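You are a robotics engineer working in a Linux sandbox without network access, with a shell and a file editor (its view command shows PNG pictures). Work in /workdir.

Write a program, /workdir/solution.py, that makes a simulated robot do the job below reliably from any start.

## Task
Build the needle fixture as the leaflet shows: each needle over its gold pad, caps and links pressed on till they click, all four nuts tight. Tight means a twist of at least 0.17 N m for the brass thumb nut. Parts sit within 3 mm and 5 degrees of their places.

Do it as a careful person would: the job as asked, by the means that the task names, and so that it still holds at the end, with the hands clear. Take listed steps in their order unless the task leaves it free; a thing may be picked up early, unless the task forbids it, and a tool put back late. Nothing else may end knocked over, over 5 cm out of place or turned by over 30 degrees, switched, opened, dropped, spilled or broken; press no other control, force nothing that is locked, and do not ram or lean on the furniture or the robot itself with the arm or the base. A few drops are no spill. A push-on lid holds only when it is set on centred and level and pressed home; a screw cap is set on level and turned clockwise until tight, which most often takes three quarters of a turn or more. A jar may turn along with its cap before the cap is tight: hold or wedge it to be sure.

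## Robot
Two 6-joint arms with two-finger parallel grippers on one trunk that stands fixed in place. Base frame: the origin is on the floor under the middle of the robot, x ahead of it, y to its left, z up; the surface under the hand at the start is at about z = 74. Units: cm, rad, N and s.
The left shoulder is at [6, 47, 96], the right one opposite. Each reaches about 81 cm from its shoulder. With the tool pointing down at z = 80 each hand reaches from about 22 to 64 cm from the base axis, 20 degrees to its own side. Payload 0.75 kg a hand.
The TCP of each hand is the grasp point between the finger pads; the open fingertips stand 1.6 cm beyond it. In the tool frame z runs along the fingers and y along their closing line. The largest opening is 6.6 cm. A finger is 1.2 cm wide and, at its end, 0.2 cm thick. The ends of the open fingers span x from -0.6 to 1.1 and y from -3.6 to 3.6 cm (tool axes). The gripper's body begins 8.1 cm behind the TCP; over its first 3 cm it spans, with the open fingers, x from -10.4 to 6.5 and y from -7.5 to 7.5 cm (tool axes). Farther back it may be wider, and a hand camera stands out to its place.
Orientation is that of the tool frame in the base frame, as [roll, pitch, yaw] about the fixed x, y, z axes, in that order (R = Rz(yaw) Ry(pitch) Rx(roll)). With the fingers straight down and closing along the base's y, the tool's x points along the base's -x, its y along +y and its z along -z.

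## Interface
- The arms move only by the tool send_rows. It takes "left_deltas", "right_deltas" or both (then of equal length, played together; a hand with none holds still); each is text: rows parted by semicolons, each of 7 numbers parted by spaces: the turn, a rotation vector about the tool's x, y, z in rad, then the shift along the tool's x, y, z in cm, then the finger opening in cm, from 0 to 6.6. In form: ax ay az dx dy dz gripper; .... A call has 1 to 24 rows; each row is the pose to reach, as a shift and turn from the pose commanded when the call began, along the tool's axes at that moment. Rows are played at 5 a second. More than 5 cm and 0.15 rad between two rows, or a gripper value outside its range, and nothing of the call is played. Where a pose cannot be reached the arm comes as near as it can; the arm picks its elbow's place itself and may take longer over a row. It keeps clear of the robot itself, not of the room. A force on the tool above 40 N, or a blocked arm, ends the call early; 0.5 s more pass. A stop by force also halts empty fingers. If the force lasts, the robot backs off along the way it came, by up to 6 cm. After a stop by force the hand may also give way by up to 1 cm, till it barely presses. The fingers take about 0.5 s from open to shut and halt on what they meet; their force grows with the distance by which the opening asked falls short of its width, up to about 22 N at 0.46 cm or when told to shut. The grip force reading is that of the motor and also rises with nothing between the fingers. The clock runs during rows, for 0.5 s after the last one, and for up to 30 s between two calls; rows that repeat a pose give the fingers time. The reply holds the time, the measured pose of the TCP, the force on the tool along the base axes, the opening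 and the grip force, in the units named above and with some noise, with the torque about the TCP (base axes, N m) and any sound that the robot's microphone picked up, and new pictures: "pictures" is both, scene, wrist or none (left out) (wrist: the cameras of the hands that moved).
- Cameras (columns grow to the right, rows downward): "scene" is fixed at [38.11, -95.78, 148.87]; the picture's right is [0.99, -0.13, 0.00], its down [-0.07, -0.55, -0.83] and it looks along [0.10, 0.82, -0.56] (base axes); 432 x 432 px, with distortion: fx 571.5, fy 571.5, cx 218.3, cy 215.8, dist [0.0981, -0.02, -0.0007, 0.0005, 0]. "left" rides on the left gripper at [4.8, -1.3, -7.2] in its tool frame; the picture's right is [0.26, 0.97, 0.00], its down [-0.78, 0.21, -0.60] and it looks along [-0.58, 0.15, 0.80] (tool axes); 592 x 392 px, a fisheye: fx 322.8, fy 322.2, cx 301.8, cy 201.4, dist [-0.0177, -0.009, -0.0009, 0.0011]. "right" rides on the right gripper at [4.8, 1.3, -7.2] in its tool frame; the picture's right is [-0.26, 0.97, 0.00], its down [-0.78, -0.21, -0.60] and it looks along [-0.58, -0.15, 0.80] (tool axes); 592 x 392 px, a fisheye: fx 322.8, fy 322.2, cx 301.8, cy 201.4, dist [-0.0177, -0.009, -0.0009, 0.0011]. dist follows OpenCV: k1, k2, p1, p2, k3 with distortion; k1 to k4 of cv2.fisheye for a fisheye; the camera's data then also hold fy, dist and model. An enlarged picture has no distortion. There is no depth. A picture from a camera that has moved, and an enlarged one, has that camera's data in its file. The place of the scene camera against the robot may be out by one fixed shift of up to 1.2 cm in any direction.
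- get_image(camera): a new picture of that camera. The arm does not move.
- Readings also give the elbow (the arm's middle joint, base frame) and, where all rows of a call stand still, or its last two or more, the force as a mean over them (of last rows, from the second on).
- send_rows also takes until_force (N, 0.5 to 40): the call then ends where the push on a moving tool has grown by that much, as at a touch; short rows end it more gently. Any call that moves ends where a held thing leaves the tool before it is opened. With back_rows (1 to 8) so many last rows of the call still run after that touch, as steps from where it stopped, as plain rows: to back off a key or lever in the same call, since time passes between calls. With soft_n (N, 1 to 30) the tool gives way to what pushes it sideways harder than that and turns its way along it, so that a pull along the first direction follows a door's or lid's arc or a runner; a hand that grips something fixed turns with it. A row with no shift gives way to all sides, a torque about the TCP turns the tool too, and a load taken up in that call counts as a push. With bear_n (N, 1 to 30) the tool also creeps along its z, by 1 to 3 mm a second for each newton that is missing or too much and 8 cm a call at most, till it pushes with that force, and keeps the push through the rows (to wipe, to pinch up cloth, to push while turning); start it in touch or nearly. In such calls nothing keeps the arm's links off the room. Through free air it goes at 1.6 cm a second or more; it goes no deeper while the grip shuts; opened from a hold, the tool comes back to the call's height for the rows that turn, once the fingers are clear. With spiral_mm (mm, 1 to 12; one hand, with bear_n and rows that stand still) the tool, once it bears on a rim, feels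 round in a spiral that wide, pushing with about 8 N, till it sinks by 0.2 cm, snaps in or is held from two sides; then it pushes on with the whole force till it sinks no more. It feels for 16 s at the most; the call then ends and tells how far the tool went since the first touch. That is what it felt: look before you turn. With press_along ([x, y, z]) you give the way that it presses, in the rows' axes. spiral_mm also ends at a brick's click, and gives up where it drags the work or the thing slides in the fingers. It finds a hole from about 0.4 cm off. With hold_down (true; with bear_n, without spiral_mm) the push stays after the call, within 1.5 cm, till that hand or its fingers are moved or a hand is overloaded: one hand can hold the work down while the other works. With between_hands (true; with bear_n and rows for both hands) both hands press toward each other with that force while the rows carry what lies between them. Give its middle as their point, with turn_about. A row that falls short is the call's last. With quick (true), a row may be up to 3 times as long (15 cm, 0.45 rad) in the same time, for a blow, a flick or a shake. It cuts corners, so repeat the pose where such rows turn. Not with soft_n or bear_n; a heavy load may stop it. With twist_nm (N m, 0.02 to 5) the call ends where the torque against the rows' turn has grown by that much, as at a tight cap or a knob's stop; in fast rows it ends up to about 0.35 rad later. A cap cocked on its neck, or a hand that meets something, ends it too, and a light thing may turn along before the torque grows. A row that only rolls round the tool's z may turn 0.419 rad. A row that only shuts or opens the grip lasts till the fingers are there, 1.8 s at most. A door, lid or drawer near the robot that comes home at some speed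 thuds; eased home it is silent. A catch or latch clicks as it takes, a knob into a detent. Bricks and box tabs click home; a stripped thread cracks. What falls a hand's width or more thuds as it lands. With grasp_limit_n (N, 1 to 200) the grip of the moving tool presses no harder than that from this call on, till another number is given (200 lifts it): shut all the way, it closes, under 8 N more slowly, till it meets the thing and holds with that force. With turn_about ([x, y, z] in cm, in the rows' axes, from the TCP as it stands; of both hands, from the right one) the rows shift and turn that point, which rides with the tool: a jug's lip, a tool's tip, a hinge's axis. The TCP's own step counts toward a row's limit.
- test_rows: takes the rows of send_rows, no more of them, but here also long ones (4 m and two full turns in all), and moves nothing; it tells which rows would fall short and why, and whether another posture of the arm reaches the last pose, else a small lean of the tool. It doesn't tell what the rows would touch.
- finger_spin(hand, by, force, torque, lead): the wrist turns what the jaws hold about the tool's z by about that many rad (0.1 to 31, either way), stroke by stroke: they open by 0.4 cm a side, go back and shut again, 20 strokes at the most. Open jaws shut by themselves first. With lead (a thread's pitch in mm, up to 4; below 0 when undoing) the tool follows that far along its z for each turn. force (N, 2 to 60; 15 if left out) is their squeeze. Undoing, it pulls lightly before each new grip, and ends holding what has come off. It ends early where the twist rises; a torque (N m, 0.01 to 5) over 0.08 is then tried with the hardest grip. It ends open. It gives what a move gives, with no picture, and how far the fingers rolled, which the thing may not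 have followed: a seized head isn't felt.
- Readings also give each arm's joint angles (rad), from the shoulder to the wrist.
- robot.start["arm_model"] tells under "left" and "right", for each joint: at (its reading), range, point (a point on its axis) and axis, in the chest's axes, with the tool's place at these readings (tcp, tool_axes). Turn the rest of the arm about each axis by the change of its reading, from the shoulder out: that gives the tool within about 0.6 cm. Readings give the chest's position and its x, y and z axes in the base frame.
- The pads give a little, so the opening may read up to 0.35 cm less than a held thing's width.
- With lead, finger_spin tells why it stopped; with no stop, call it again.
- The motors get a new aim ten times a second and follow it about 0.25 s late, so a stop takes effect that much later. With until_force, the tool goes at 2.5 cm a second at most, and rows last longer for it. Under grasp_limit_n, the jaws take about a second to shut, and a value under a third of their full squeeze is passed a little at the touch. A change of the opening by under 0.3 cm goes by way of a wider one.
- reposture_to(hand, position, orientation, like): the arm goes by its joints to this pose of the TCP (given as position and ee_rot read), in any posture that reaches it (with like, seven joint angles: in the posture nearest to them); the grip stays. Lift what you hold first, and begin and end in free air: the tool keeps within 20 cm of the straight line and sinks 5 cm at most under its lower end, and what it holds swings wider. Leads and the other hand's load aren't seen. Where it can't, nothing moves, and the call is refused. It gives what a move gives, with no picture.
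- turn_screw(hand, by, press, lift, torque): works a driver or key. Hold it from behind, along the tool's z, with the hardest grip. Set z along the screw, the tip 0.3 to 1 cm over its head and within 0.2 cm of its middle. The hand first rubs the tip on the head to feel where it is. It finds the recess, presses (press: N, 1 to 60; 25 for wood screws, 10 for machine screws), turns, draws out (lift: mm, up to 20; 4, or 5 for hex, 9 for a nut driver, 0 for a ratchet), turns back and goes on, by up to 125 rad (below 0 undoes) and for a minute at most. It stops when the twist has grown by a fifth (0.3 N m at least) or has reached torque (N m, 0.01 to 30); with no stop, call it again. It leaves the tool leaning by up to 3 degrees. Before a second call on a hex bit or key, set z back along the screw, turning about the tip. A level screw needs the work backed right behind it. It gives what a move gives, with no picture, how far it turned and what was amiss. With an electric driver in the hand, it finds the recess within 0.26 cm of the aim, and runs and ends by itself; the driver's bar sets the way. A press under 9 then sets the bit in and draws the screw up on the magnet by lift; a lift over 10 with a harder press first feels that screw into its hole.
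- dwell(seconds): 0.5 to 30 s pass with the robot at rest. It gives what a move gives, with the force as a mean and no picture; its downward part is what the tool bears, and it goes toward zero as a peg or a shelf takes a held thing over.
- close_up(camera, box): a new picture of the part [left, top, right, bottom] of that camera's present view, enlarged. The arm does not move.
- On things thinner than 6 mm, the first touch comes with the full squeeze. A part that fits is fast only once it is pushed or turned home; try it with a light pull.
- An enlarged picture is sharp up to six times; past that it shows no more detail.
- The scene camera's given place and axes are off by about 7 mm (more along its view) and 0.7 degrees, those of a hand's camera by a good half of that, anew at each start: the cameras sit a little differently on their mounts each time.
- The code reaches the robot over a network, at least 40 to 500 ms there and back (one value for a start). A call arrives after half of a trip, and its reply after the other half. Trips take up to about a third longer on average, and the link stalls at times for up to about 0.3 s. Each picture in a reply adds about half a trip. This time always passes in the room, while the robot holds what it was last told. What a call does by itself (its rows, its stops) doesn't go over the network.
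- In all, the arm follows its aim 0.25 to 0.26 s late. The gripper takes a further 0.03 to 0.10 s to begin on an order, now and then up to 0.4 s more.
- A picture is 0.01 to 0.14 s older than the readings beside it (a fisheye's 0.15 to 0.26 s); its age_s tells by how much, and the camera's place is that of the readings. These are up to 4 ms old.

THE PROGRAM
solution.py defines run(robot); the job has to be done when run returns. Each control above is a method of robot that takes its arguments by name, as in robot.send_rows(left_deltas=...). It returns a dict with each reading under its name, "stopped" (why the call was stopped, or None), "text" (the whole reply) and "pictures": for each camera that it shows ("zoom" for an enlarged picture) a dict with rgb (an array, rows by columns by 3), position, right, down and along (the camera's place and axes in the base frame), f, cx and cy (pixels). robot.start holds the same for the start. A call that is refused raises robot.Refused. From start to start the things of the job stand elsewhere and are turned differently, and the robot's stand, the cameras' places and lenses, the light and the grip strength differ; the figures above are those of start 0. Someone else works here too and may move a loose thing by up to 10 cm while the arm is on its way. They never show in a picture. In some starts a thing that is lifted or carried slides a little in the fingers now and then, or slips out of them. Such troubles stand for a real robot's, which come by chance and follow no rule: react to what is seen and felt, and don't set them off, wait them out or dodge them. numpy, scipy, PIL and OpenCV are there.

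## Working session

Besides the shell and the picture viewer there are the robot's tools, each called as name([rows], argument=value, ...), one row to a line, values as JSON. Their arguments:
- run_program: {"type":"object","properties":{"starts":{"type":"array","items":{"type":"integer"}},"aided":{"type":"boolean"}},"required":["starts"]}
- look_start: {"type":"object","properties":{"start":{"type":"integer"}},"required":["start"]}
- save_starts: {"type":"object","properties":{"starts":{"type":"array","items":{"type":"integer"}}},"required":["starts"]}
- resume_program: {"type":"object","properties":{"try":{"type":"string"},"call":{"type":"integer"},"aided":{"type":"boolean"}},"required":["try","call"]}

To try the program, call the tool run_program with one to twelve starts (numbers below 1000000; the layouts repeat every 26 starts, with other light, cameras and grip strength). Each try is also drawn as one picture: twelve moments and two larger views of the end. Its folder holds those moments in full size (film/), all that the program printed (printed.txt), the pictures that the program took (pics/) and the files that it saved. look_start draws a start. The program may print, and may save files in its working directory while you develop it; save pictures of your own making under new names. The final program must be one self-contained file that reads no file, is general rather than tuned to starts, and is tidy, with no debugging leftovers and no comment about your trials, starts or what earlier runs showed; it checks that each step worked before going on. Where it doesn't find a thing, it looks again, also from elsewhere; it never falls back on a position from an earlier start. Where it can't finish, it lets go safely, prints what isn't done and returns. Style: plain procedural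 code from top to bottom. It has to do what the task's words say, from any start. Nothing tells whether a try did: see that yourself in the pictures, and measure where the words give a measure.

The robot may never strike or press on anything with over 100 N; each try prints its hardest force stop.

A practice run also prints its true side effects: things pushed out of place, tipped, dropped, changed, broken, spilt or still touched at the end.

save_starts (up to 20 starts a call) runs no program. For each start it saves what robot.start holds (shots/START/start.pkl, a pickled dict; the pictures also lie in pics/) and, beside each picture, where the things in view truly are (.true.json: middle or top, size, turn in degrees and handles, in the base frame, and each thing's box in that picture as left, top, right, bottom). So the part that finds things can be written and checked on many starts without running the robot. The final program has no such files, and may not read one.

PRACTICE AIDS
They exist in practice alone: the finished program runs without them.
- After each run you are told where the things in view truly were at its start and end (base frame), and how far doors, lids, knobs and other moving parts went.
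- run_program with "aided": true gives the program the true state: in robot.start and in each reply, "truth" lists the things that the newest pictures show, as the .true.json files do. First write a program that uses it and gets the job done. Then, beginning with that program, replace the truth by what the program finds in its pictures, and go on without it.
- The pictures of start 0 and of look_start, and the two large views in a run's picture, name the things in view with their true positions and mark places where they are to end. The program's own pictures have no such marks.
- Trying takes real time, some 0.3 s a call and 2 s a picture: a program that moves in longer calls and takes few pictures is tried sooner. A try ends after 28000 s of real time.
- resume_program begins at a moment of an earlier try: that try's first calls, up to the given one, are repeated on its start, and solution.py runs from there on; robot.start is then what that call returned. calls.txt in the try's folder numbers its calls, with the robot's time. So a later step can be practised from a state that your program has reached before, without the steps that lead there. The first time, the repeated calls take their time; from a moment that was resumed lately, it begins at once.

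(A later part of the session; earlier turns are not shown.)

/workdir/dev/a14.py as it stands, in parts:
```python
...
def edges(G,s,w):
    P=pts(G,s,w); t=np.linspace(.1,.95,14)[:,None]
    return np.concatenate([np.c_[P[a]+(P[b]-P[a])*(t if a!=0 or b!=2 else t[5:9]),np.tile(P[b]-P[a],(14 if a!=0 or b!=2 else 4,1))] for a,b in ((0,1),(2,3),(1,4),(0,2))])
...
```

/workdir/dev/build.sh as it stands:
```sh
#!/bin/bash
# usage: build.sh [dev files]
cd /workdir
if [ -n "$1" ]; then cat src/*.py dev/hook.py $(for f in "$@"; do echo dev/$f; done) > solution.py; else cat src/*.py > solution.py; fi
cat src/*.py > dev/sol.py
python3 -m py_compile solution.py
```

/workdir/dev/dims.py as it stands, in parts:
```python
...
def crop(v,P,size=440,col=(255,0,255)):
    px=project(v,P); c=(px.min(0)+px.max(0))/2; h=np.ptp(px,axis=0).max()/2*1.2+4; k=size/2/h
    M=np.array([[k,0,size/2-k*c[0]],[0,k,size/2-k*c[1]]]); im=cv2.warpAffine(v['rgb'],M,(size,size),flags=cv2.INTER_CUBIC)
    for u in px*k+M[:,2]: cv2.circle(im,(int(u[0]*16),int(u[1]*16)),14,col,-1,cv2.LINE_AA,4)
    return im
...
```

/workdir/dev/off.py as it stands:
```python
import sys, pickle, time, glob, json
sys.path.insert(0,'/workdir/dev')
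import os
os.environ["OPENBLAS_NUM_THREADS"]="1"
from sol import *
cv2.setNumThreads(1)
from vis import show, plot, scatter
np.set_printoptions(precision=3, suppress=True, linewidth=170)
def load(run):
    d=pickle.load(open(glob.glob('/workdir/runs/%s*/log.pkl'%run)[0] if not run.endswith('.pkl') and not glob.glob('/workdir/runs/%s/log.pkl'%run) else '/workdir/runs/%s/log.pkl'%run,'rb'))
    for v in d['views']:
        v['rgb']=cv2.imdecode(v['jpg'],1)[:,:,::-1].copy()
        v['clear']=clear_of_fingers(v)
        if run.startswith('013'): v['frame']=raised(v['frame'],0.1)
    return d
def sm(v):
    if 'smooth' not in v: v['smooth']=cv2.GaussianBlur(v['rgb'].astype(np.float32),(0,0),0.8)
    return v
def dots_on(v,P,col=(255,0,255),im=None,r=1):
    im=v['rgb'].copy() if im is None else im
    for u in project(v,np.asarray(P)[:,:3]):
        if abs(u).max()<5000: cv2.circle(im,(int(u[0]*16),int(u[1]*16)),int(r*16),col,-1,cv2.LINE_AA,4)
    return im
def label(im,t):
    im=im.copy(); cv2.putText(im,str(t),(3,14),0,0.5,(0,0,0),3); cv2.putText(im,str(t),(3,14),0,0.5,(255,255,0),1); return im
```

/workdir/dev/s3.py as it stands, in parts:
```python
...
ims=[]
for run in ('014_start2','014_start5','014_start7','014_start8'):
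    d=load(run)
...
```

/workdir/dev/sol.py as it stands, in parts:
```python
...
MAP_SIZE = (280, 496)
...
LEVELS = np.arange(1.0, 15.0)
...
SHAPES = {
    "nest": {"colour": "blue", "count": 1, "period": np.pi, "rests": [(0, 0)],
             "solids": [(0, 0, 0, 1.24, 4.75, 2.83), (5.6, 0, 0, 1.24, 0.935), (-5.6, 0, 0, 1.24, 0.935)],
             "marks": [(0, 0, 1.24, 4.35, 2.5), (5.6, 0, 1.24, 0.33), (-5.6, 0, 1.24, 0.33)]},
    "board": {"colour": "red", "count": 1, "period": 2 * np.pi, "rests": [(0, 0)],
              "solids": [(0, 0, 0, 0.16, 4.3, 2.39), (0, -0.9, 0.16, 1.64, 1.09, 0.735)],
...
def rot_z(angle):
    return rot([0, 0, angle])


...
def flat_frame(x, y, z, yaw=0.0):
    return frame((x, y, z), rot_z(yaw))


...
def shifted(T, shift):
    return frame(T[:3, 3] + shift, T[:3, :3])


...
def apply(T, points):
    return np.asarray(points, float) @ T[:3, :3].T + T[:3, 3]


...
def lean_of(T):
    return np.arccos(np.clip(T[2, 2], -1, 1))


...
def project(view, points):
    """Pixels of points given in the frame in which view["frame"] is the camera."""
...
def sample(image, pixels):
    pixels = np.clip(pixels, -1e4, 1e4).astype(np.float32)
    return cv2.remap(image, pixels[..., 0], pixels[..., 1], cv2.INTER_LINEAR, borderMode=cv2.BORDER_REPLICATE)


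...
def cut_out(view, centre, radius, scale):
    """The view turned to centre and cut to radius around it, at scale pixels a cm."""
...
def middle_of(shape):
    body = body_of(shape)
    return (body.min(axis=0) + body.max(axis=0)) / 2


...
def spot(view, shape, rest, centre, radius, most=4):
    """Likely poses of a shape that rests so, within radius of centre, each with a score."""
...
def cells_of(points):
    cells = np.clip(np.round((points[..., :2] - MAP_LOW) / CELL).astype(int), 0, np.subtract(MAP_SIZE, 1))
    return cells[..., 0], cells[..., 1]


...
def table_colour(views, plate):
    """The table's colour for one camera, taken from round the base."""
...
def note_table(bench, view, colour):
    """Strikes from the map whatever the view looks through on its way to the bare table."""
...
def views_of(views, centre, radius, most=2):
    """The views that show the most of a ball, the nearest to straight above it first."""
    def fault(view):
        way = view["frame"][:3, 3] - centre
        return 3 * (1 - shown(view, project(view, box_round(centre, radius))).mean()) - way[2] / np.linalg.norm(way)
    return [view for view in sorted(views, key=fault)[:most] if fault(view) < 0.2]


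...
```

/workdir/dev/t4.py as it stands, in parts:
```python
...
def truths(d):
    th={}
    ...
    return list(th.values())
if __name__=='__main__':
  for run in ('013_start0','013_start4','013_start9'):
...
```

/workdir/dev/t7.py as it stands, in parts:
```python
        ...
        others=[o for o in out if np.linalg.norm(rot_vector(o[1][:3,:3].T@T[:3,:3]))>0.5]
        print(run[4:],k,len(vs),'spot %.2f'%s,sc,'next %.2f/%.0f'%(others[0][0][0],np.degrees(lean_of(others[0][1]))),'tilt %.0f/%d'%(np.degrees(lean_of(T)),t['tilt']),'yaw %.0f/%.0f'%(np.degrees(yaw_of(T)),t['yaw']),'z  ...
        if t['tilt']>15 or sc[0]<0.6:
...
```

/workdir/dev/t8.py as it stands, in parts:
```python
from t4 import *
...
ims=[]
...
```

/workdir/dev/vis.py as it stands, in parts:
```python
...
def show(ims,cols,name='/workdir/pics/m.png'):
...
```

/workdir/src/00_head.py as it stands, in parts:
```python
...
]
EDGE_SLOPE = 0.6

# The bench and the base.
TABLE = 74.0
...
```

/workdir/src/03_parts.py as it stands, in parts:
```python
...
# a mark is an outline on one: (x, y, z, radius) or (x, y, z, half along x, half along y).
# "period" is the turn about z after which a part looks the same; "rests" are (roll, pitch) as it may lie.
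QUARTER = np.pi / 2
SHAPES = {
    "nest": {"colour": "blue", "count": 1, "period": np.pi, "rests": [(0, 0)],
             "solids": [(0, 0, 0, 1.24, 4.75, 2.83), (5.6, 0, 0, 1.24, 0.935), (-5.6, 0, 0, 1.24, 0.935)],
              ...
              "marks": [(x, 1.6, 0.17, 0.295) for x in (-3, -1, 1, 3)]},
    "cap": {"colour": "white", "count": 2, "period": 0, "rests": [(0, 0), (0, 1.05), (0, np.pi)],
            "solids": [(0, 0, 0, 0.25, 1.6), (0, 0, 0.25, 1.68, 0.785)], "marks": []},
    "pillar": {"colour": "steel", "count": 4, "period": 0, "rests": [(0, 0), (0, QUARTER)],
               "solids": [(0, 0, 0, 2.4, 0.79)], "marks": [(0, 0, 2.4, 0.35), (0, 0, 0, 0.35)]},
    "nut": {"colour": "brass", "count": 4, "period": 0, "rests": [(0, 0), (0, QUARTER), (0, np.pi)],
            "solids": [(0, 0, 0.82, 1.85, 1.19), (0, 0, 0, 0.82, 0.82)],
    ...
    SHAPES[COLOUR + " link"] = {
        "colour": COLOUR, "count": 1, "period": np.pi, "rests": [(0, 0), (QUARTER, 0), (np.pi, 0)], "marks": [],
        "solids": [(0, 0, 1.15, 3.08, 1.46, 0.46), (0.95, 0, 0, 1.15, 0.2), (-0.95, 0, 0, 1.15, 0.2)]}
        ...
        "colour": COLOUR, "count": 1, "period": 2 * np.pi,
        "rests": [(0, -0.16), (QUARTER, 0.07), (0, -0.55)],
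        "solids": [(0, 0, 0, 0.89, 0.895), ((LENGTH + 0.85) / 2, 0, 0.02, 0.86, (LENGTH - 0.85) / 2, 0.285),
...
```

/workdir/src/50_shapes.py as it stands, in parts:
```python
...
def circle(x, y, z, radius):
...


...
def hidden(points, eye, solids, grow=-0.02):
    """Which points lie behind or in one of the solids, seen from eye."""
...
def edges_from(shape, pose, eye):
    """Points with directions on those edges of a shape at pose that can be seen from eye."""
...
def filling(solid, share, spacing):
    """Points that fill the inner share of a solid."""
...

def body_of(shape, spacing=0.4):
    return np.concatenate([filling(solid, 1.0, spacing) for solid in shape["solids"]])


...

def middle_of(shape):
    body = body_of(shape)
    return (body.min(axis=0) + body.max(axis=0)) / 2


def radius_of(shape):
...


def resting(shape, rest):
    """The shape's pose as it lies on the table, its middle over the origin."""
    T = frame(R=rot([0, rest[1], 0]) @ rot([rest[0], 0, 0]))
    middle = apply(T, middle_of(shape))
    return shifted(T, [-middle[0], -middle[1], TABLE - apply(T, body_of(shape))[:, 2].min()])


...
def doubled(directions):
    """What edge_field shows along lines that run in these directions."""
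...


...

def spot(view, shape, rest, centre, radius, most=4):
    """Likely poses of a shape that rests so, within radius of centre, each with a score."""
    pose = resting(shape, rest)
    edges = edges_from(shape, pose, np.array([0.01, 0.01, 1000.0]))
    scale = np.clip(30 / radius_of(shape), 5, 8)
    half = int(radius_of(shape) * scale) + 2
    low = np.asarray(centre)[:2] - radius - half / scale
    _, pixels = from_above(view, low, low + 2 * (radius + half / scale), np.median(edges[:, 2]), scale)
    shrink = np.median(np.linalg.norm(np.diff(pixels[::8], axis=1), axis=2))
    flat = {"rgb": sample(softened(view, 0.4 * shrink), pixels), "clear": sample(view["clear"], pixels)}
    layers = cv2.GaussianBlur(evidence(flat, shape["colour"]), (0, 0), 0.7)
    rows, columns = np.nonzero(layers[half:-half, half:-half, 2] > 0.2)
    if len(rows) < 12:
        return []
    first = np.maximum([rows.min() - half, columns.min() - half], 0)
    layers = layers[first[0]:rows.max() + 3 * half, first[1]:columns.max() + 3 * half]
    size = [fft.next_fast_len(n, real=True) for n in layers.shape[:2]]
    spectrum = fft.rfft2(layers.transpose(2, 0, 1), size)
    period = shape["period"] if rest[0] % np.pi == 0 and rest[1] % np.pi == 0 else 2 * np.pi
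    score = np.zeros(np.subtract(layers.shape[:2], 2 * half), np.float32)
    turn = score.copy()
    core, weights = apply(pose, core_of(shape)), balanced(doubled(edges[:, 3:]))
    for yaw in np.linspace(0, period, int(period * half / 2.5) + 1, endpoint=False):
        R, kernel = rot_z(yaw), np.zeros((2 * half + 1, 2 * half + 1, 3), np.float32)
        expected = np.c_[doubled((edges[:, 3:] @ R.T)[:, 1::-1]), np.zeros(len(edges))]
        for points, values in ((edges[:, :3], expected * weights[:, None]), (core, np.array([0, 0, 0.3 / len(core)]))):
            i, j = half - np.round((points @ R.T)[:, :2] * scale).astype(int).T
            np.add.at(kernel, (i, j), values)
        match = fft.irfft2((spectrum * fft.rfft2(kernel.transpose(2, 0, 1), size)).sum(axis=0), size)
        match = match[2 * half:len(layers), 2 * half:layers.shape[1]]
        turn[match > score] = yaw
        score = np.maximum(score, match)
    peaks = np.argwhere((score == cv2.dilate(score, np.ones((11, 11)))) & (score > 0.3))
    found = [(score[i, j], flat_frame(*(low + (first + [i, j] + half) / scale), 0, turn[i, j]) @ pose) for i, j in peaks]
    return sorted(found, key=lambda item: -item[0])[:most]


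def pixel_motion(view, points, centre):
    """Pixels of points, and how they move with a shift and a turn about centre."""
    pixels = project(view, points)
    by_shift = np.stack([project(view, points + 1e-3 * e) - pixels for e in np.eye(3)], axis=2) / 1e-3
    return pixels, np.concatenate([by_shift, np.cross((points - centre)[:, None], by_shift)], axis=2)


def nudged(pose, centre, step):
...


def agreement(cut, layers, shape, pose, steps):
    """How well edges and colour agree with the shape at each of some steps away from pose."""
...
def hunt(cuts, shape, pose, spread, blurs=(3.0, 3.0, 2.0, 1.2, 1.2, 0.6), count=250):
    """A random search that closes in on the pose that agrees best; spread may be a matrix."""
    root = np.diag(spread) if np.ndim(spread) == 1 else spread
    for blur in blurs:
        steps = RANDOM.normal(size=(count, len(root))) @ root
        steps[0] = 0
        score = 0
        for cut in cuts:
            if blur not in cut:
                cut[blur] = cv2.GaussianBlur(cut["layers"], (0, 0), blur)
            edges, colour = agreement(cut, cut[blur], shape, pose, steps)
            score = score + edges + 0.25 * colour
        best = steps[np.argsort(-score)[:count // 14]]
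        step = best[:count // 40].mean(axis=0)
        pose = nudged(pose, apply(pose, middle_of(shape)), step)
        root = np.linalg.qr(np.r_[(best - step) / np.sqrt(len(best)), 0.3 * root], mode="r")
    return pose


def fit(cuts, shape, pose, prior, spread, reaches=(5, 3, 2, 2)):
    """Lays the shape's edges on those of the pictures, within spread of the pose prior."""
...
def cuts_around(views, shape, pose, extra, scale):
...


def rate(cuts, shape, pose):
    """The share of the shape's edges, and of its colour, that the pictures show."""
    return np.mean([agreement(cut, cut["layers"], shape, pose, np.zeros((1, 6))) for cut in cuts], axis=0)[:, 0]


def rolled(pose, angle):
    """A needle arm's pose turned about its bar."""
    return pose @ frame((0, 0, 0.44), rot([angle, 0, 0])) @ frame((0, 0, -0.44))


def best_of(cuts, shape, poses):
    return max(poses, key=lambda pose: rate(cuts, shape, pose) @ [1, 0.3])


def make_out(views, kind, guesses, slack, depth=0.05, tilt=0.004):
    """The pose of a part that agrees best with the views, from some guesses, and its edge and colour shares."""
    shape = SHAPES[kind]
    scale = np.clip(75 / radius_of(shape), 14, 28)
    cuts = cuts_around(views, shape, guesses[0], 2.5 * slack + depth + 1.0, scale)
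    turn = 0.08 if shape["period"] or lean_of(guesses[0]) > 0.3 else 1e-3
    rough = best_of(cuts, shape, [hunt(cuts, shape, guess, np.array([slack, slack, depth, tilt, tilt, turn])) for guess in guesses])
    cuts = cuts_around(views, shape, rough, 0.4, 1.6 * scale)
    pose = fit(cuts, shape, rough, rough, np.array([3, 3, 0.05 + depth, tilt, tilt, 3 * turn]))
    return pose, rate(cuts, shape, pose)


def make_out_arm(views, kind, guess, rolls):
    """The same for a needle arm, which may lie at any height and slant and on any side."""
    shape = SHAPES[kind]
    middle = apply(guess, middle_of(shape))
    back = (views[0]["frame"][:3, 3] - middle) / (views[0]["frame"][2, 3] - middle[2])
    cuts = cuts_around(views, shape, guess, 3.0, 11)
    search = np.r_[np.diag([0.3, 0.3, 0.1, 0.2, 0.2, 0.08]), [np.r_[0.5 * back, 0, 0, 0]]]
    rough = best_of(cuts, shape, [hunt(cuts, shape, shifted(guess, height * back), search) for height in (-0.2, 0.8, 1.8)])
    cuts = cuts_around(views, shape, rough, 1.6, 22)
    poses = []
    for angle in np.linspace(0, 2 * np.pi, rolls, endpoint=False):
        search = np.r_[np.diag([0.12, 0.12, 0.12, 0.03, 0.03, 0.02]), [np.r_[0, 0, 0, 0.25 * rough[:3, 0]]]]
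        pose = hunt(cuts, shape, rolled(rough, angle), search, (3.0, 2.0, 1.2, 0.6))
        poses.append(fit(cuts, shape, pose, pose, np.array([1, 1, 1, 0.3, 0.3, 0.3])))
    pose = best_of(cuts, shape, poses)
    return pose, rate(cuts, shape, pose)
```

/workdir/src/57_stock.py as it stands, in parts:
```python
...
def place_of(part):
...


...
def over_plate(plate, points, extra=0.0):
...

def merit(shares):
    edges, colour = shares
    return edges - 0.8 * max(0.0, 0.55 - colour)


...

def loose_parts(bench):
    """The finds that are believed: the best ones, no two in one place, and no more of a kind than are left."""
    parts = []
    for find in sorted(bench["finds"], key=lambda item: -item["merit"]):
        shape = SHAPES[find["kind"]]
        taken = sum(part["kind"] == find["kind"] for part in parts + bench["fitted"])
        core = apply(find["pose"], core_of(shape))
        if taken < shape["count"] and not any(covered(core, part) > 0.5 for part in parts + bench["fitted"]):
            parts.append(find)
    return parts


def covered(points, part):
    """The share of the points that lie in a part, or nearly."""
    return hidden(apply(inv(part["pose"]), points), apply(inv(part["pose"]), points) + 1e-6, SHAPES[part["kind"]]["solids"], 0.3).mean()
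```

View /workdir/pics/m.png

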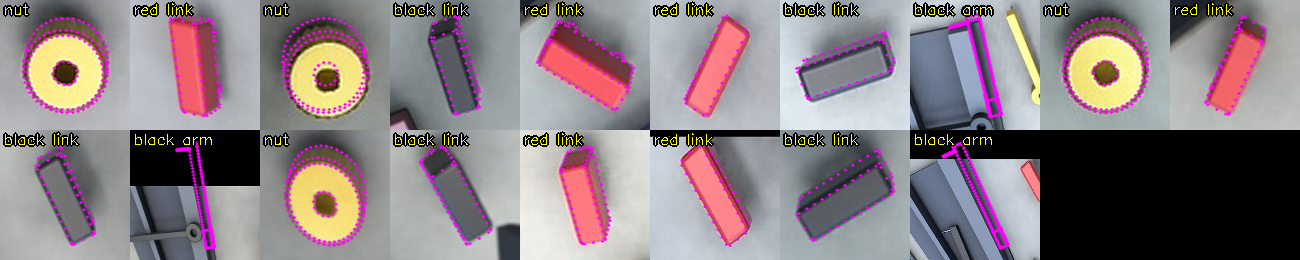

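```bash
cd /workdir; cat > dev/t9.py <<'EOF'
from t4 import *
from dims import crop
ims=[]
for run,k,p in (('014_start7','black arm',None),('014_start8','black arm',None),('014_start17','black arm',None),('014_start5','black arm',None),('014_start2','black arm',None),('014_start7','green arm',None),('014_start2','black link',[38.7,11,75])):
    d=load(run); th=truths(d); sh=SHAPES[k]
    p=np.array(p) if p else [x for kk,x in th if kk==k][0]
    views=[v for v in d['views'] if 'target' in v]
    print(run,k,p)
    for r in sh['rests']:
        f=sorted([(s,np.linalg.norm((apply(T,middle_of(sh))-p)[:2])) for v in views for s,T in spot(v,sh,r,v['target'],11,6)],reverse=True)
        print('   ',np.round(r,1),' '.join('%.2f%s'%(s,'*' if dd<1.8 else '') for s,dd in f[:14]))
    for v in views_of(views,p,4,2): ims.append(cut_out(v,p,5.5,16)['rgb'].astype(np.uint8))
show(ims,7)
EOF
python3 dev/t9.py
```

```text
014_start7 black arm [53.12  15.064 75.9  ]
    [ 0.  -0.2] 0.57 0.53 0.53 0.51 0.50* 0.49 0.48 0.48 0.47 0.45 0.45 0.45* 0.43 0.43
    [1.6 0.1] 0.74 0.67 0.65 0.65 0.62 0.62 0.62 0.60 0.55 0.55 0.54 0.53 0.53 0.53
    [ 0.  -0.6] 0.47 0.46 0.45 0.44 0.44 0.43 0.43 0.42 0.40 0.40 0.39 0.39 0.39 0.38*
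014_start8 black arm [53.354 15.722 75.9  ]
    [ 0.  -0.2] 0.61 0.59* 0.57 0.57 0.54 0.54 0.53 0.53* 0.53 0.53 0.52 0.52* 0.52 0.51
    [1.6 0.1] 0.81 0.73 0.72 0.68 0.67 0.66 0.66 0.65 0.64 0.63 0.62 0.62 0.61 0.61
    [ 0.  -0.6] 0.54 0.51* 0.49 0.49 0.48 0.48 0.48 0.47 0.47 0.46 0.46 0.45 0.45 0.44
014_start17 black arm [49.229 -1.152 75.1  ]
    [ 0.  -0.2] 0.59 0.58 0.55 0.55 0.55* 0.53 0.52 0.52 0.52 0.50 0.50 0.50 0.48 0.48
    [1.6 0.1] 0.71 0.63 0.60* 0.60 0.59 0.59 0.59 0.59 0.59 0.58* 0.57 0.57 0.55* 0.55*
    [ 0.  -0.6] 0.53* 0.51 0.49* 0.49 0.48 0.48 0.46 0.46 0.46 0.45 0.44 0.43 0.43 0.42
014_start5 black arm [55.317 20.103 75.9  ]
    [ 0.  -0.2] 0.71* 0.69* 0.66 0.64 0.60 0.59 0.58 0.54 0.53 0.52 0.52 0.51 0.51 0.51
    [1.6 0.1] 0.77 0.74 0.72 0.71 0.71 0.70 0.69 0.68 0.66 0.65 0.65* 0.65 0.64 0.64
    [ 0.  -0.6] 0.69* 0.63* 0.55 0.55 0.51 0.51 0.48 0.47 0.47 0.47 0.46 0.46 0.45 0.45
014_start2 black arm [59.84  10.429 75.6  ]
    [ 0.  -0.2] 0.70* 0.62* 0.61 0.58 0.58 0.57* 0.55 0.55 0.54 0.53 0.52 0.51 0.49 0.48
    [1.6 0.1] 0.75 0.70 0.69 0.67 0.66 0.65 0.65 0.64 0.63 0.62 0.62 0.61* 0.61* 0.61
    [ 0.  -0.6] 0.62* 0.55* 0.54* 0.51 0.50 0.49 0.49 0.48 0.46 0.46 0.45 0.45 0.44 0.44
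014_start7 green arm [47.212  3.266 74.6  ]
    [ 0.  -0.2] 0.57* 0.47* 0.40* 0.38 0.37 0.37 0.33 0.32* 0.32 0.32 0.32 0.32 0.32 0.31
    [1.6 0.1] 0.67* 0.62* 0.58* 0.55 0.52 0.50 0.42 0.37 0.35 0.34
    [ 0.  -0.6] 0.51* 0.43* 0.39* 0.36 0.35 0.34* 0.32 0.32* 0.31*
014_start2 black link [38.7 11.  75. ]
    [0 0] 0.78 0.77 0.75 0.72 0.70 0.67 0.64 0.64 0.61 0.60 0.60 0.60 0.58 0.58
    [1.6 0. ] 0.48 0.48 0.43 0.42 0.42 0.42 0.41 0.40 0.40 0.40 0.39 0.39 0.38 0.38
    [3.1 0. ] 0.46 0.46 0.46 0.45 0.45 0.45 0.44 0.44 0.44 0.44 0.43 0.42 0.41 0.41
```

View /workdir/pics/m.png

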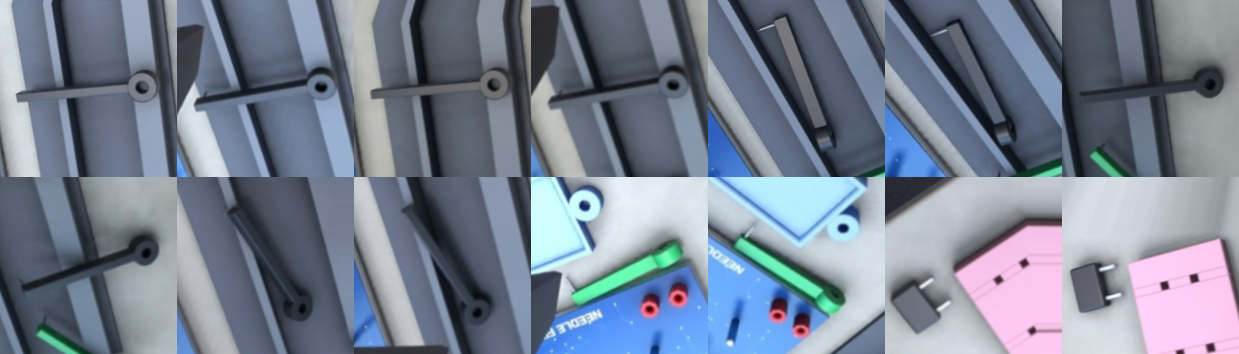

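```bash
cd /workdir; python3 - <<'EOF'
s=open('src/50_shapes.py').read()
s=s.replace('''def resting(shape, rest):''','''def run_on(shape, pose, edges):
    """The shape's lengthwise edges drawn on past its ends, where none should show."""
    axis, ends = pose[:3, 0], body_of(shape)[:, 0]
    long = edges[np.abs(edges[:, 3:] @ axis) > 0.999]
    moved = np.concatenate([long + np.r_[way * 0.4 * np.ptp(ends) * axis, 0, 0, 0] for way in (-1, 1)])
    along = (moved[:, :3] - pose[:3, 3]) @ axis
    return moved[((along < ends.min() - 0.3) | (along > ends.max() + 0.3)) & (shape["period"] > 0)]


def resting(shape, rest):''')
s=s.replace('''    """The shape's pose as it lies on the table, its middle over the origin."""''','''    """The shape's pose as it lies on or over the table, its middle over the origin."""''')
s=s.replace("TABLE - apply(T, body_of(shape))[:, 2].min()])","TABLE + rest[2] - apply(T, body_of(shape))[:, 2].min()])")
s=s.replace('''    for yaw in np.linspace(0, period, int(period * half / 2.5) + 1, endpoint=False):
        R, kernel = rot_z(yaw), np.zeros((2 * half + 1, 2 * half + 1, 3), np.float32)
        expected = np.c_[doubled((edges[:, 3:] @ R.T)[:, 1::-1]), np.zeros(len(edges))]
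''','''    edges, weights = np.r_[edges, blanks], np.r_[weights, np.full(len(blanks), -0.4 / (len(blanks) + 1))]
    for yaw in np.linspace(0, period, int(period * radius_of(shape) * scale / 2.2) + 1, endpoint=False):
        R, kernel = rot_z(yaw), np.zeros((2 * half + 1, 2 * half + 1, 3), np.float32)
        expected = np.c_[doubled((edges[:, 3:] @ R.T)[:, 1::-1]), np.zeros(len(edges))]
''')
s=s.replace('''    scale = np.clip(30 / radius_of(shape), 5, 8)
    half = int(radius_of(shape) * scale) + 2
''','''    blanks = run_on(shape, pose, edges)
    scale = np.clip(32 / radius_of(shape), 5, 8)
    half = int(np.linalg.norm(np.r_[edges, blanks][:, :2], axis=1).max() * scale) + 2
''')
s=s.replace('''    """The share of the shape's edges, and of its colour, that the pictures show."""
    return np.mean([agreement(cut, cut["layers"], shape, pose, np.zeros((1, 6))) for cut in cuts], axis=0)[:, 0]
''','''    """The share of the shape's edges, and of its colour, that the pictures show."""
    return np.mean([agreement(cut, cut["layers"], shape, pose, np.zeros((1, 6))) for cut in cuts], axis=0)[:, 0]


def merit_of(views, kind, pose):
    """How sure it is that a part lies at pose: its edges and colour show, end where it ends, and it is borne."""
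    shape = SHAPES[kind]
    cuts = cuts_around(views, shape, pose, 0.8 * radius_of(shape), np.clip(100 / radius_of(shape), 18, 30))
    shares = np.array([rate([cut], shape, pose) for cut in cuts])
    merit = shares[:, 0].mean() - 0.8 * max(0.0, 0.5 - shares[:, 1].max())
    for cut in cuts:
        blanks = run_on(shape, pose, edges_from(shape, pose, cut["frame"][:3, 3]))
        if len(blanks):
            pixels = project(cut, blanks[:, :3])
            expected = doubled(project(cut, blanks[:, :3] + 0.01 * blanks[:, 3:]) - pixels)
            merit -= 0.4 * max(0.0, (sample(cut["layers"], pixels[None])[0, :, :2] * expected).sum(axis=1).mean()) / len(cuts)
    lowest = apply(pose, body_of(shape))[:, 2].min() - TABLE
    steep = abs(pose[2, 0]) - 0.72 if "arm" in kind else 0.0
    return merit - 0.2 * max(0.0, -0.5 - lowest, lowest - 5.5, 5 * steep)
''')
s=s.replace('''    return pose, rate(cuts, shape, pose)


def make_out_arm''','''    return pose


def make_out_arm''').replace('''    pose = best_of(cuts, shape, poses)
    return pose, rate(cuts, shape, pose)''','''    return best_of(cuts, shape, poses)''').replace(''', from some guesses, and its edge and colour shares."""''',''', from some guesses."""''').replace('''    pose = fit(cuts, shape, rough, rough, np.array([3, 3, 0.05 + depth, tilt, tilt, 3 * turn]))
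    return pose
''','''    return fit(cuts, shape, rough, rough, np.array([3, 3, 0.05 + depth, tilt, tilt, 3 * turn]))
''')
s=s.replace("for height in (-0.2, 0.8, 1.8)]","for height in (0.0, 1.0)]")
s=s.replace('''def body_of(shape, spacing=0.4):
    return np.concatenate([filling(solid, 1.0, spacing) for solid in shape["solids"]])
''','''def body_of(shape, spacing=0.4):
    return np.concatenate([filling(solid, 1.0, spacing) for solid in shape["solids"]])
''').replace('''def middle_of(shape):
    body = body_of(shape)''','''def middle_of(shape):
    body = body_of(shape, 20.0)''')
open('src/50_shapes.py','w').write(s)
p=open('src/03_parts.py').read()
p=p.replace('"rests": [(0, -0.16), (QUARTER, 0.07), (0, -0.55)]','"rests": [(0, -0.16, 0), (0, 0, 0.9), (QUARTER, 0.07, 0), (0, -0.55, 0)]')
p=p.replace('"rests": [(0, 0)]','"rests": [(0, 0, 0)]').replace('[(0, 0), (0, 1.05), (0, np.pi)]','[(0, 0, 0), (0, 1.05, 0), (0, np.pi, 0)]').replace('[(0, 0), (0, QUARTER)]','[(0, 0, 0), (0, QUARTER, 0)]')
p=p.replace('[(0, 0), (0, QUARTER), (0, np.pi)]','[(0, 0, 0), (0, QUARTER, 0), (0, np.pi, 0)]').replace('[(0, 0), (QUARTER, 0), (np.pi, 0)]','[(0, 0, 0), (QUARTER, 0, 0), (np.pi, 0, 0)]')
p=p.replace('"rests" are (roll, pitch) as it may lie','"rests" are (roll, pitch, height) as it may lie')
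open('src/03_parts.py','w').write(p)
t=open('src/57_stock.py').read()
a=t.index('def merit('); b=t.index('def loose_parts')
t=t[:a]+'''def examine(bench, views, view, kind, guess):
    """Fits a part near guess to this view and to one more, and notes it if it looks right."""
    shape = SHAPES[kind]
    centre = apply(guess, middle_of(shape))
    chosen = [view] + views_of([other for other in views if other is not view], centre, 0.8 * radius_of(shape), 1)
    if "arm" in kind:
        pose = make_out_arm(chosen, kind, guess, 1)
        merit = merit_of(chosen, kind, pose)
    else:
        depth = 0.8 if over_plate(bench["plate"], centre) else 0.05
        poses = [make_out([one], kind, [guess], 0.25, depth) for one in chosen]
        merits = [merit_of([one], kind, pose) for one, pose in zip(chosen, poses)]
        pose, merit = poses[np.argmax(merits)], 0.7 * max(merits) + 0.3 * min(merits)
    if merit > 0.45:
        bench["finds"].append({"kind": kind, "pose": pose, "merit": merit - 0.08 * (len(chosen) == 1)})


def take_stock(bench, views, kinds, on_base=False):
    """Adds what the views show of these kinds to the bench's finds, trying the likeliest rest first."""
    for kind in kinds:
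        shape = SHAPES[kind]
        for rest in shape["rests"]:
            if count_of(kind, loose_parts(bench) + bench["fitted"], SURE) >= shape["count"]:
                break
            tried = [place_of(find) for find in bench["finds"] if find["kind"] == kind and find["merit"] > SURE]
            found = [(score, pose, view) for view in views
                     for score, pose in spot(view, shape, rest, view["target"], 11, 3 + shape["count"])]
            for score, pose, view in sorted(found, key=lambda item: -item[0]):
                centre = apply(pose, middle_of(shape))
                fresh = all(np.linalg.norm((centre - other)[:2]) > 0.3 * radius_of(shape) + 0.7 for other in tried)
                if score > 0.4 and fresh and len(tried) < shape["count"] + 4 and (
                        on_base or not over_plate(bench["plate"], centre, -1.0)):
                    tried.append(centre)
                    examine(bench, views, view, kind, pose)


def count_of(kind, parts, least=0.0):
    return sum(part["kind"] == kind and part["merit"] > least for part in parts)


'''+t[b:]
t=t.replace('''        taken = sum(part["kind"] == find["kind"] for part in parts + bench["fitted"])
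''','').replace("if taken < shape[\"count\"] and not any(covered(core, part) > 0.5 for part in parts + bench[\"fitted\"]):","others = parts + bench[\"fitted\"]\n        if count_of(find[\"kind\"], others) < shape[\"count\"] and not any(covered(core, part) > 0.4 for part in others):")
t=t.replace('''    return hidden(apply(inv(part["pose"]), points), apply(inv(part["pose"]), points) + 1e-6, SHAPES[part["kind"]]["solids"], 0.3).mean()''','''    return (cKDTree(apply(part["pose"], body_of(SHAPES[part["kind"]]))).query(points)[0] < 0.4).mean()''')
open('src/57_stock.py','w').write(t)
h=open('src/00_head.py').read()
h=h.replace("EDGE_SLOPE = 0.6\n","EDGE_SLOPE = 0.6\nSURE = 0.66\n")
open('src/00_head.py','w').write(h)
EOF
dev/build.sh; (python3 dev/t8.py 014_start2 014_start5 014_start7 & python3 dev/t8.py 014_start8 014_start13 014_start17 > /tmp/o2; wait; cat /tmp/o2)
```

```text
014_start2 13 86s 17
    pillar:0.92 pillar:0.92 board:0.90 nut:0.86 nut:0.85 pillar:0.85 pillar:0.84 nut:0.82[13.6] yellow_arm:0.81 cap:0.80 nut:0.80 cap:0.77 nest:0.76 red_arm:0.71 red_link:0.71[-1.0] green_arm:0.64 black_arm:0.60
    rest nut:0.66(66,-22)T yellow_arm:0.61(38,-37) black_arm:0.58(60,11)T green_arm:0.56(38,20)T green_arm:0.56(38,20)T yellow_arm:0.56(56,15) black_arm:0.54(60,11)T pillar:0.51(38,-8) yellow_arm:0.46(51,-22)
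014_start5 13 72s 18
    board:0.91 pillar:0.90 pillar:0.89 red_arm:0.86 nut:0.84 pillar:0.83 yellow_arm:0.83 cap:0.83 nut:0.81 nut:0.81[4.5] cap:0.80 pillar:0.80 nest:0.79 nut:0.77 red_link:0.74[-1.0] green_arm:0.68 black_arm:0.66 black_link:0.63[-1.0]
    rest black_arm:0.66(55,20)T black_arm:0.66(55,20)T pillar:0.64(43,-24)T black_arm:0.55(51,21) yellow_arm:0.54(51,20) yellow_arm:0.54(51,19) black_arm:0.52(51,18) black_arm:0.52(59,21) black_arm:0.48(59,21)
014_start7 13 114s 17
    pillar:0.88 pillar:0.85 nut:0.83 pillar:0.81 red_link:0.81[-1.0] nut:0.79 red_arm:0.78 nut:0.78 pillar:0.77 nut:0.75 black_link:0.74[-1.0] yellow_arm:0.72 cap:0.72 cap:0.72 nest:0.69 board:0.69 black_arm:0.54
    rest pillar:0.61(54,19) pillar:0.54(43,4) pillar:0.54(42,-8) black_arm:0.53(53,15)T black_arm:0.53(53,15)T nut:0.52(45,-25)T nut:0.47(43,-30)T yellow_arm:0.46(45,-28) yellow_arm:0.45(69,-17)
014_start8 13 102s 17
    pillar:0.92 pillar:0.89 pillar:0.86 nut:0.85[6.3] nut:0.85 nut:0.81 pillar:0.80 cap:0.79 board:0.79 nut:0.78 cap:0.76 red_arm:0.72 nest:0.71 red_link:0.71[-1.0] green_arm:0.69 yellow_arm:0.63 black_arm:0.57
    rest pillar:0.62(42,9) green_arm:0.56(65,19) pillar:0.55(72,-15) black_arm:0.54(53,16)T black_arm:0.52(59,18) black_arm:0.52(59,18) black_arm:0.48(59,18)
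014_start13 13 53s 18
    pillar:0.88 board:0.86 pillar:0.86 pillar:0.84 pillar:0.83 nut:0.83[6.4] yellow_arm:0.83 green_arm:0.82 nut:0.81 nut:0.81 red_arm:0.77 black_arm:0.76 cap:0.75 cap:0.73 red_link:0.69[-1.0] nut:0.63 nest:0.62 black_link:0.60[-1.0]
    rest nut:0.79(43,-12)T yellow_arm:0.65(38,14) green_arm:0.62(62,28) pillar:0.58(71,31) yellow_arm:0.56(46,-13) nut:0.54(43,-12)T nut:0.50(39,17) red_arm:0.48(46,27) yellow_arm:0.46(52,-13)
014_start17 13 97s 16
    board:0.91 pillar:0.88 pillar:0.87 cap:0.87 pillar:0.86 nut:0.83 nut:0.81 cap:0.80 nut:0.80 pillar:0.79 red_arm:0.79 red_link:0.79[-1.0] yellow_arm:0.77 green_arm:0.76 nest:0.73 black_link:0.72[-1.0]
    rest nut:0.80(30,-15)T pillar:0.60(55,-30)T green_arm:0.55(59,2) pillar:0.54(67,-33) pillar:0.54(67,-28) green_arm:0.50(54,5) yellow_arm:0.47(42,-14) pillar:0.46(37,-35) yellow_arm:0.45(58,-40)
```

```bash
cd /workdir; cat > dev/t9.py <<'EOF'
from t4 import *
from dims import crop
import sol
ims=[]
for run,k,p in (('014_start17','black arm',None),('014_start7','green arm',None),('014_start2','black link',[38.7,7.5,75]),('014_start8','black link',[0,0,0])):
    d=load(run); th=truths(d); sh=SHAPES[k]
    p=np.array(p) if p else [x for kk,x in th if kk==k][0]
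    views=[v for v in d['views'] if 'target' in v]
    print(run,k,p)
    for r in sh['rests'][:3]:
        t=time.time()
        f=sorted([(s,np.linalg.norm((apply(T,middle_of(sh))-p)[:2]),T,v) for v in views for s,T in spot(v,sh,r,v['target'],11,6)],key=lambda a:-a[0])
        print('   ',np.round(r,1),'%.1fs'%(time.time()-t),' '.join('%.2f%s'%(a[0],'*' if a[1]<2.5 else '') for a in f[:14]))
        for s,dd,T,v in [a for a in f if a[1]<2.5 or (not p.any() and r==sh['rests'][0])][:2 if p.any() else 6]:
            b=dict(plate=d['bench']['plate'],finds=[],fitted=[]); t=time.time()
            examine(b,views,v,k,T); m=b['finds'][0]['merit'] if b['finds'] else 0
            T2=b['finds'][0]['pose'] if b['finds'] else T
            ims.append(label(crop(v,edges_from(sh,T2,v['frame'][:3,3])[:,:3],150),'%.2f %.2f'%(s,m)))
    print(time.time()-t)
show(ims,9)
EOF
python3 dev/t9.py
```

```text
014_start17 black arm [49.229 -1.152 75.1  ]
    [ 0.  -0.2  0. ] 9.1s 0.68 0.67 0.67 0.66 0.63 0.62 0.61 0.60 0.60 0.58 0.57 0.56 0.55 0.55
    [0.  0.  0.9] 9.7s 0.69 0.66 0.66 0.65 0.64 0.64 0.63 0.63 0.63 0.62 0.62 0.61 0.60 0.59
    [1.6 0.1 0. ] 9.3s 0.72 0.64 0.64* 0.63* 0.62* 0.61* 0.61 0.60 0.60 0.60 0.59 0.59 0.59 0.59
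0.8763923645019531
014_start7 green arm [47.212  3.266 74.6  ]
    [ 0.  -0.2  0. ] 2.5s 0.61* 0.47 0.46 0.46 0.46* 0.44 0.44 0.43 0.43 0.43* 0.42 0.42* 0.42 0.41*
    [0.  0.  0.9] 3.1s 0.64* 0.54 0.48 0.47 0.47 0.45* 0.44* 0.44 0.43 0.43 0.43 0.42 0.41* 0.40
    [1.6 0.1 0. ] 2.6s 0.76* 0.67* 0.61* 0.55 0.55 0.52 0.51 0.46 0.44 0.42 0.40 0.40 0.34 0.33
0.7899961471557617
014_start2 black link [38.7  7.5 75. ]
    [0 0 0] 2.3s 1.04 0.92 0.92 0.90 0.85 0.75 0.74 0.72 0.70 0.66 0.64 0.64 0.64 0.62
    [1.6 0.  0. ] 4.3s 0.79 0.71 0.67 0.66 0.65 0.64 0.63 0.61 0.61 0.61 0.53 0.53 0.52 0.52
    [3.1 0.  0. ] 2.3s 0.69 0.68 0.67 0.66 0.66 0.61 0.59 0.59 0.57 0.55 0.53 0.51 0.50 0.48
0.3879070281982422
014_start8 black link [0 0 0]
    [0 0 0] 2.3s 0.71 0.71 0.66 0.66 0.64 0.64 0.64 0.63 0.62 0.61 0.61 0.61 0.60 0.60
    [1.6 0.  0. ] 4.5s 0.63 0.62 0.60 0.59 0.58 0.58 0.56 0.56 0.54 0.54 0.53 0.52 0.52 0.52
    [3.1 0.  0. ] 2.3s 0.56 0.54 0.53 0.52 0.52 0.51 0.51 0.51 0.50 0.50 0.49 0.49 0.49 0.49
2.300783395767212
```

View /workdir/pics/m.png

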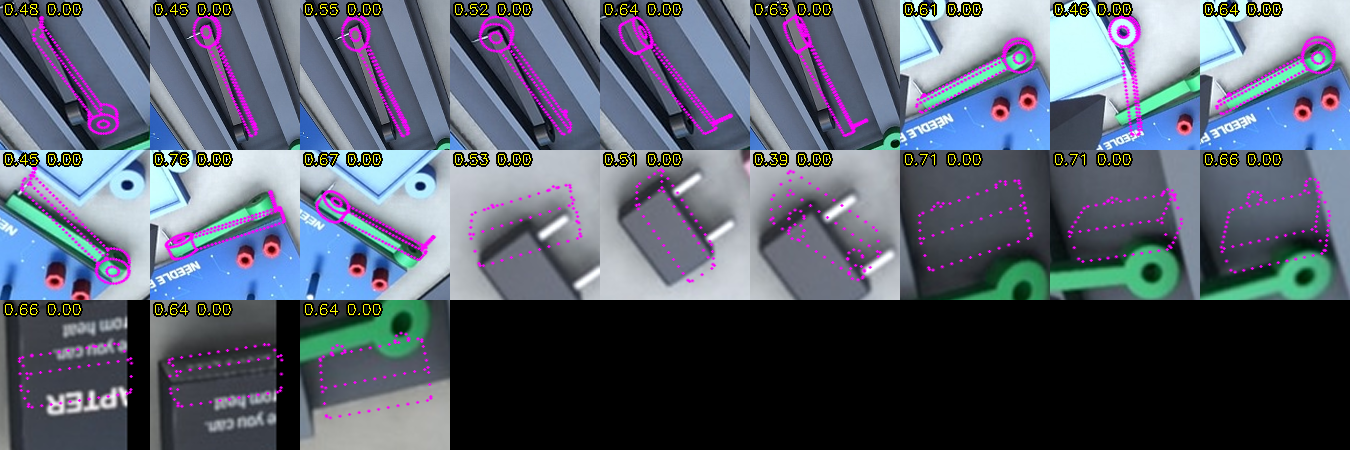

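```bash
cd /workdir; python3 - <<'EOF'
s=open('src/50_shapes.py').read()
s=s.replace('''    edges, weights = np.r_[edges, blanks], np.r_[weights, np.full(len(blanks), -0.4 / (len(blanks) + 1))]
''','')
s=s.replace('''    half = int(np.linalg.norm(np.r_[edges, blanks][:, :2], axis=1).max() * scale) + 2
''','''    half = int(radius_of(shape) * scale) + 2
''')
a=s.index('    peaks = np.argwhere('); b=s.index('def pixel_motion')
s=s[:a]+'''    found = []
    for i, j in np.argwhere((score == cv2.dilate(score, np.ones((7, 7)))) & (score > 0.38)):
        R = rot_z(turn[i, j])
        spots = ((blanks[:, :3] @ R.T)[:, :2] * scale + [i + half, j + half])[:, ::-1]
        found.append((score[i, j] - running_on(layers, spots, (blanks[:, 3:] @ R.T)[:, 1::-1]),
                      flat_frame(*(low + (first + [i, j] + half) / scale), 0, turn[i, j]) @ pose))
    return found


def running_on(layers, pixels, directions):
    """The penalty for edges that show along these blank lines."""
    if not len(pixels):
        return 0.0
    return 0.5 * max(0.0, (sample(layers, pixels[None])[0, :, :2] * doubled(directions)).sum(axis=1).mean())


'''+s[b:]
s=s.replace("def spot(view, shape, rest, centre, radius, most=4):","def spot(view, shape, rest, centre, radius):")
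a=s.index('        if len(blanks):\n'); b=s.index('    lowest = apply')
s=s[:a]+'''        pixels = project(cut, blanks[:, :3])
        merit -= running_on(cut["layers"], pixels, project(cut, blanks[:, :3] + 0.01 * blanks[:, 3:]) - pixels) / len(cuts)
'''+s[b:]
s=s.replace('''    rough = best_of(cuts, shape, [hunt(cuts, shape, shifted(guess, height * back), search) for height in (0.0, 1.0)])
''','''    flipped = nudged(guess, middle, np.array([0, 0, 0, 0, 0, np.pi]))
    starts = [shifted(pose, height * back) for pose in (guess, flipped) for height in (0.0, 1.0)]
    rough = best_of(cuts, shape, [hunt(cuts, shape, start, search) for start in starts])
''')
open('src/50_shapes.py','w').write(s)
t=open('src/57_stock.py').read()
t=t.replace('''            found = [(score, pose, view) for view in views
                     for score, pose in spot(view, shape, rest, view["target"], 11, 3 + shape["count"])]
''','''            found = [(score - hemmed_in(bench, kind, pose), pose, view) for view in views
                     for score, pose in spot(view, shape, rest, view["target"], 11)]
''')
t=t.replace('''    if merit > 0.45:''','''    merit -= hemmed_in(bench, kind, pose)
    if merit > 0.45:''')
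t=t.replace('''def examine(''','''def hemmed_in(bench, kind, pose):
    """The doubt about a part with no bare table round it; only the needle arms have a rack to lie on."""
    if "arm" in kind:
        return 0.0
    around = circle(0, 0, 0, radius_of(SHAPES[kind]) + 1.0)[:, :3] + apply(pose, middle_of(SHAPES[kind]))
    return 0.6 * max(0.0, 0.45 - (bench["free"][cells_of(around)] | over_plate(bench["plate"], around)).mean())


def examine(''')
t=t.replace("pose = make_out_arm(chosen, kind, guess, 1)","pose = make_out_arm(chosen, kind, guess, 1 if lean_of(guess) < 1 else 2)")
open('src/57_stock.py','w').write(t)
u=open('dev/t8.py').read()
u=u.replace("b=dict(plate=d['bench']['plate'],finds=[],fitted=[])","b=mapped(d)")
open('dev/t8.py','w').write(u)
u=open('dev/t4.py').read()
u=u[:u.index("if __name__")]+'''
def mapped(d):
    P=d['bench']['plate']
    b=dict(plate=P,finds=[],fitted=[],free=np.zeros(MAP_SIZE,bool),solid=np.ones((len(LEVELS),140,248),bool))
    col={s:table_colour([v for v in d['views'] if v['side']==s and v['tag']=='base'],P) for s in ('left','right')}
    for v in d['views']:
        if 'target' in v: note_table(b,v,col[v['side']])
    return b
'''
open('dev/t4.py','w').write(u)
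EOF
dev/build.sh; (python3 dev/t8.py 014_start2 014_start5 014_start7 & python3 dev/t8.py 014_start8 014_start13 014_start17 > /tmp/o2; wait; cat /tmp/o2) | sed 's/ \(pillar\|nut\|cap\|board\):0.[789][0-9]\(\[[0-9.]*\]\)\?\( \|$\)/ /g; s/ \(pillar\|nut\|cap\|board\):0.[789][0-9]\(\[[0-9.]*\]\)\?\( \|$\)/ /g'
```

```text
014_start2 13 117s 17
    nut:0.86 nut:0.82[13.6] yellow_arm:0.81 nest:0.76 red_link:0.71[-1.0] red_arm:0.69 black_arm:0.60 green_arm:0.59
    rest nut:0.76(47,-22)T nut:0.66(66,-22)T yellow_arm:0.61(38,-37) black_arm:0.60(60,10)T green_arm:0.59(38,20)T black_arm:0.58(60,11)T green_arm:0.58(38,20)T yellow_arm:0.55(56,15) pillar:0.51(38,-8)
014_start5 13 105s 18
    red_arm:0.85 yellow_arm:0.83 nut:0.80 nest:0.80 red_link:0.74[-1.0] green_arm:0.67 black_arm:0.66 black_link:0.63[-1.0]
    rest nut:0.77(67,-17)T red_arm:0.66(41,29) black_arm:0.66(55,20)T black_arm:0.66(55,20)T black_arm:0.56(51,20) black_arm:0.55(51,21) yellow_arm:0.54(51,20) black_arm:0.52(51,19) yellow_arm:0.49(58,-24)
014_start7 13 95s 18
    pillar:0.82 red_link:0.80[-1.0] red_arm:0.78 black_link:0.74[-1.0] yellow_arm:0.72 nest:0.69 board:0.69 black_arm:0.54 green_arm:0.47
    rest nut:0.71(45,-25)T nut:0.68(71,-25)T pillar:0.68(60,-24)T pillar:0.57(43,4) pillar:0.54(42,-8)
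014_start8 13 140s 18
    nut:0.85[6.3] cap:0.79 red_arm:0.72 nest:0.71 red_link:0.70[-1.0] green_arm:0.69 yellow_arm:0.63 black_link:0.56[-1.0] black_arm:0.55
    rest nut:0.77(43,-25)T pillar:0.58(42,9) black_arm:0.54(53,16)T black_arm:0.54(53,16)T yellow_arm:0.54(46,-26) yellow_arm:0.53(46,-26) green_arm:0.52(65,19) yellow_arm:0.52(45,-27) yellow_arm:0.52(46,-26)
014_start13 13 72s 18
    pillar:0.84 yellow_arm:0.83 green_arm:0.82 red_arm:0.77 black_arm:0.76 red_link:0.69[-1.0] nut:0.63 nest:0.62 black_link:0.59[-1.0]
    rest yellow_arm:0.66(38,14) green_arm:0.62(62,28) pillar:0.59(71,31) nut:0.57(43,-12)T yellow_arm:0.55(57,-13) nut:0.50(39,17) green_arm:0.49(58,23) black_arm:0.49(53,27) green_arm:0.48(60,28)
014_start17 13 96s 17
    cap:0.86 green_arm:0.80 red_arm:0.79 red_link:0.79[-1.0] yellow_arm:0.77 nest:0.74 black_link:0.72[-1.0] black_arm:0.58
    rest nut:0.82(55,-39)T nut:0.79(30,-15)T pillar:0.71(55,-30)T green_arm:0.61(59,3) green_arm:0.59(54,5) pillar:0.52(28,-42) pillar:0.45(37,-35) yellow_arm:0.45(33,-14) yellow_arm:0.45(58,-40)
```

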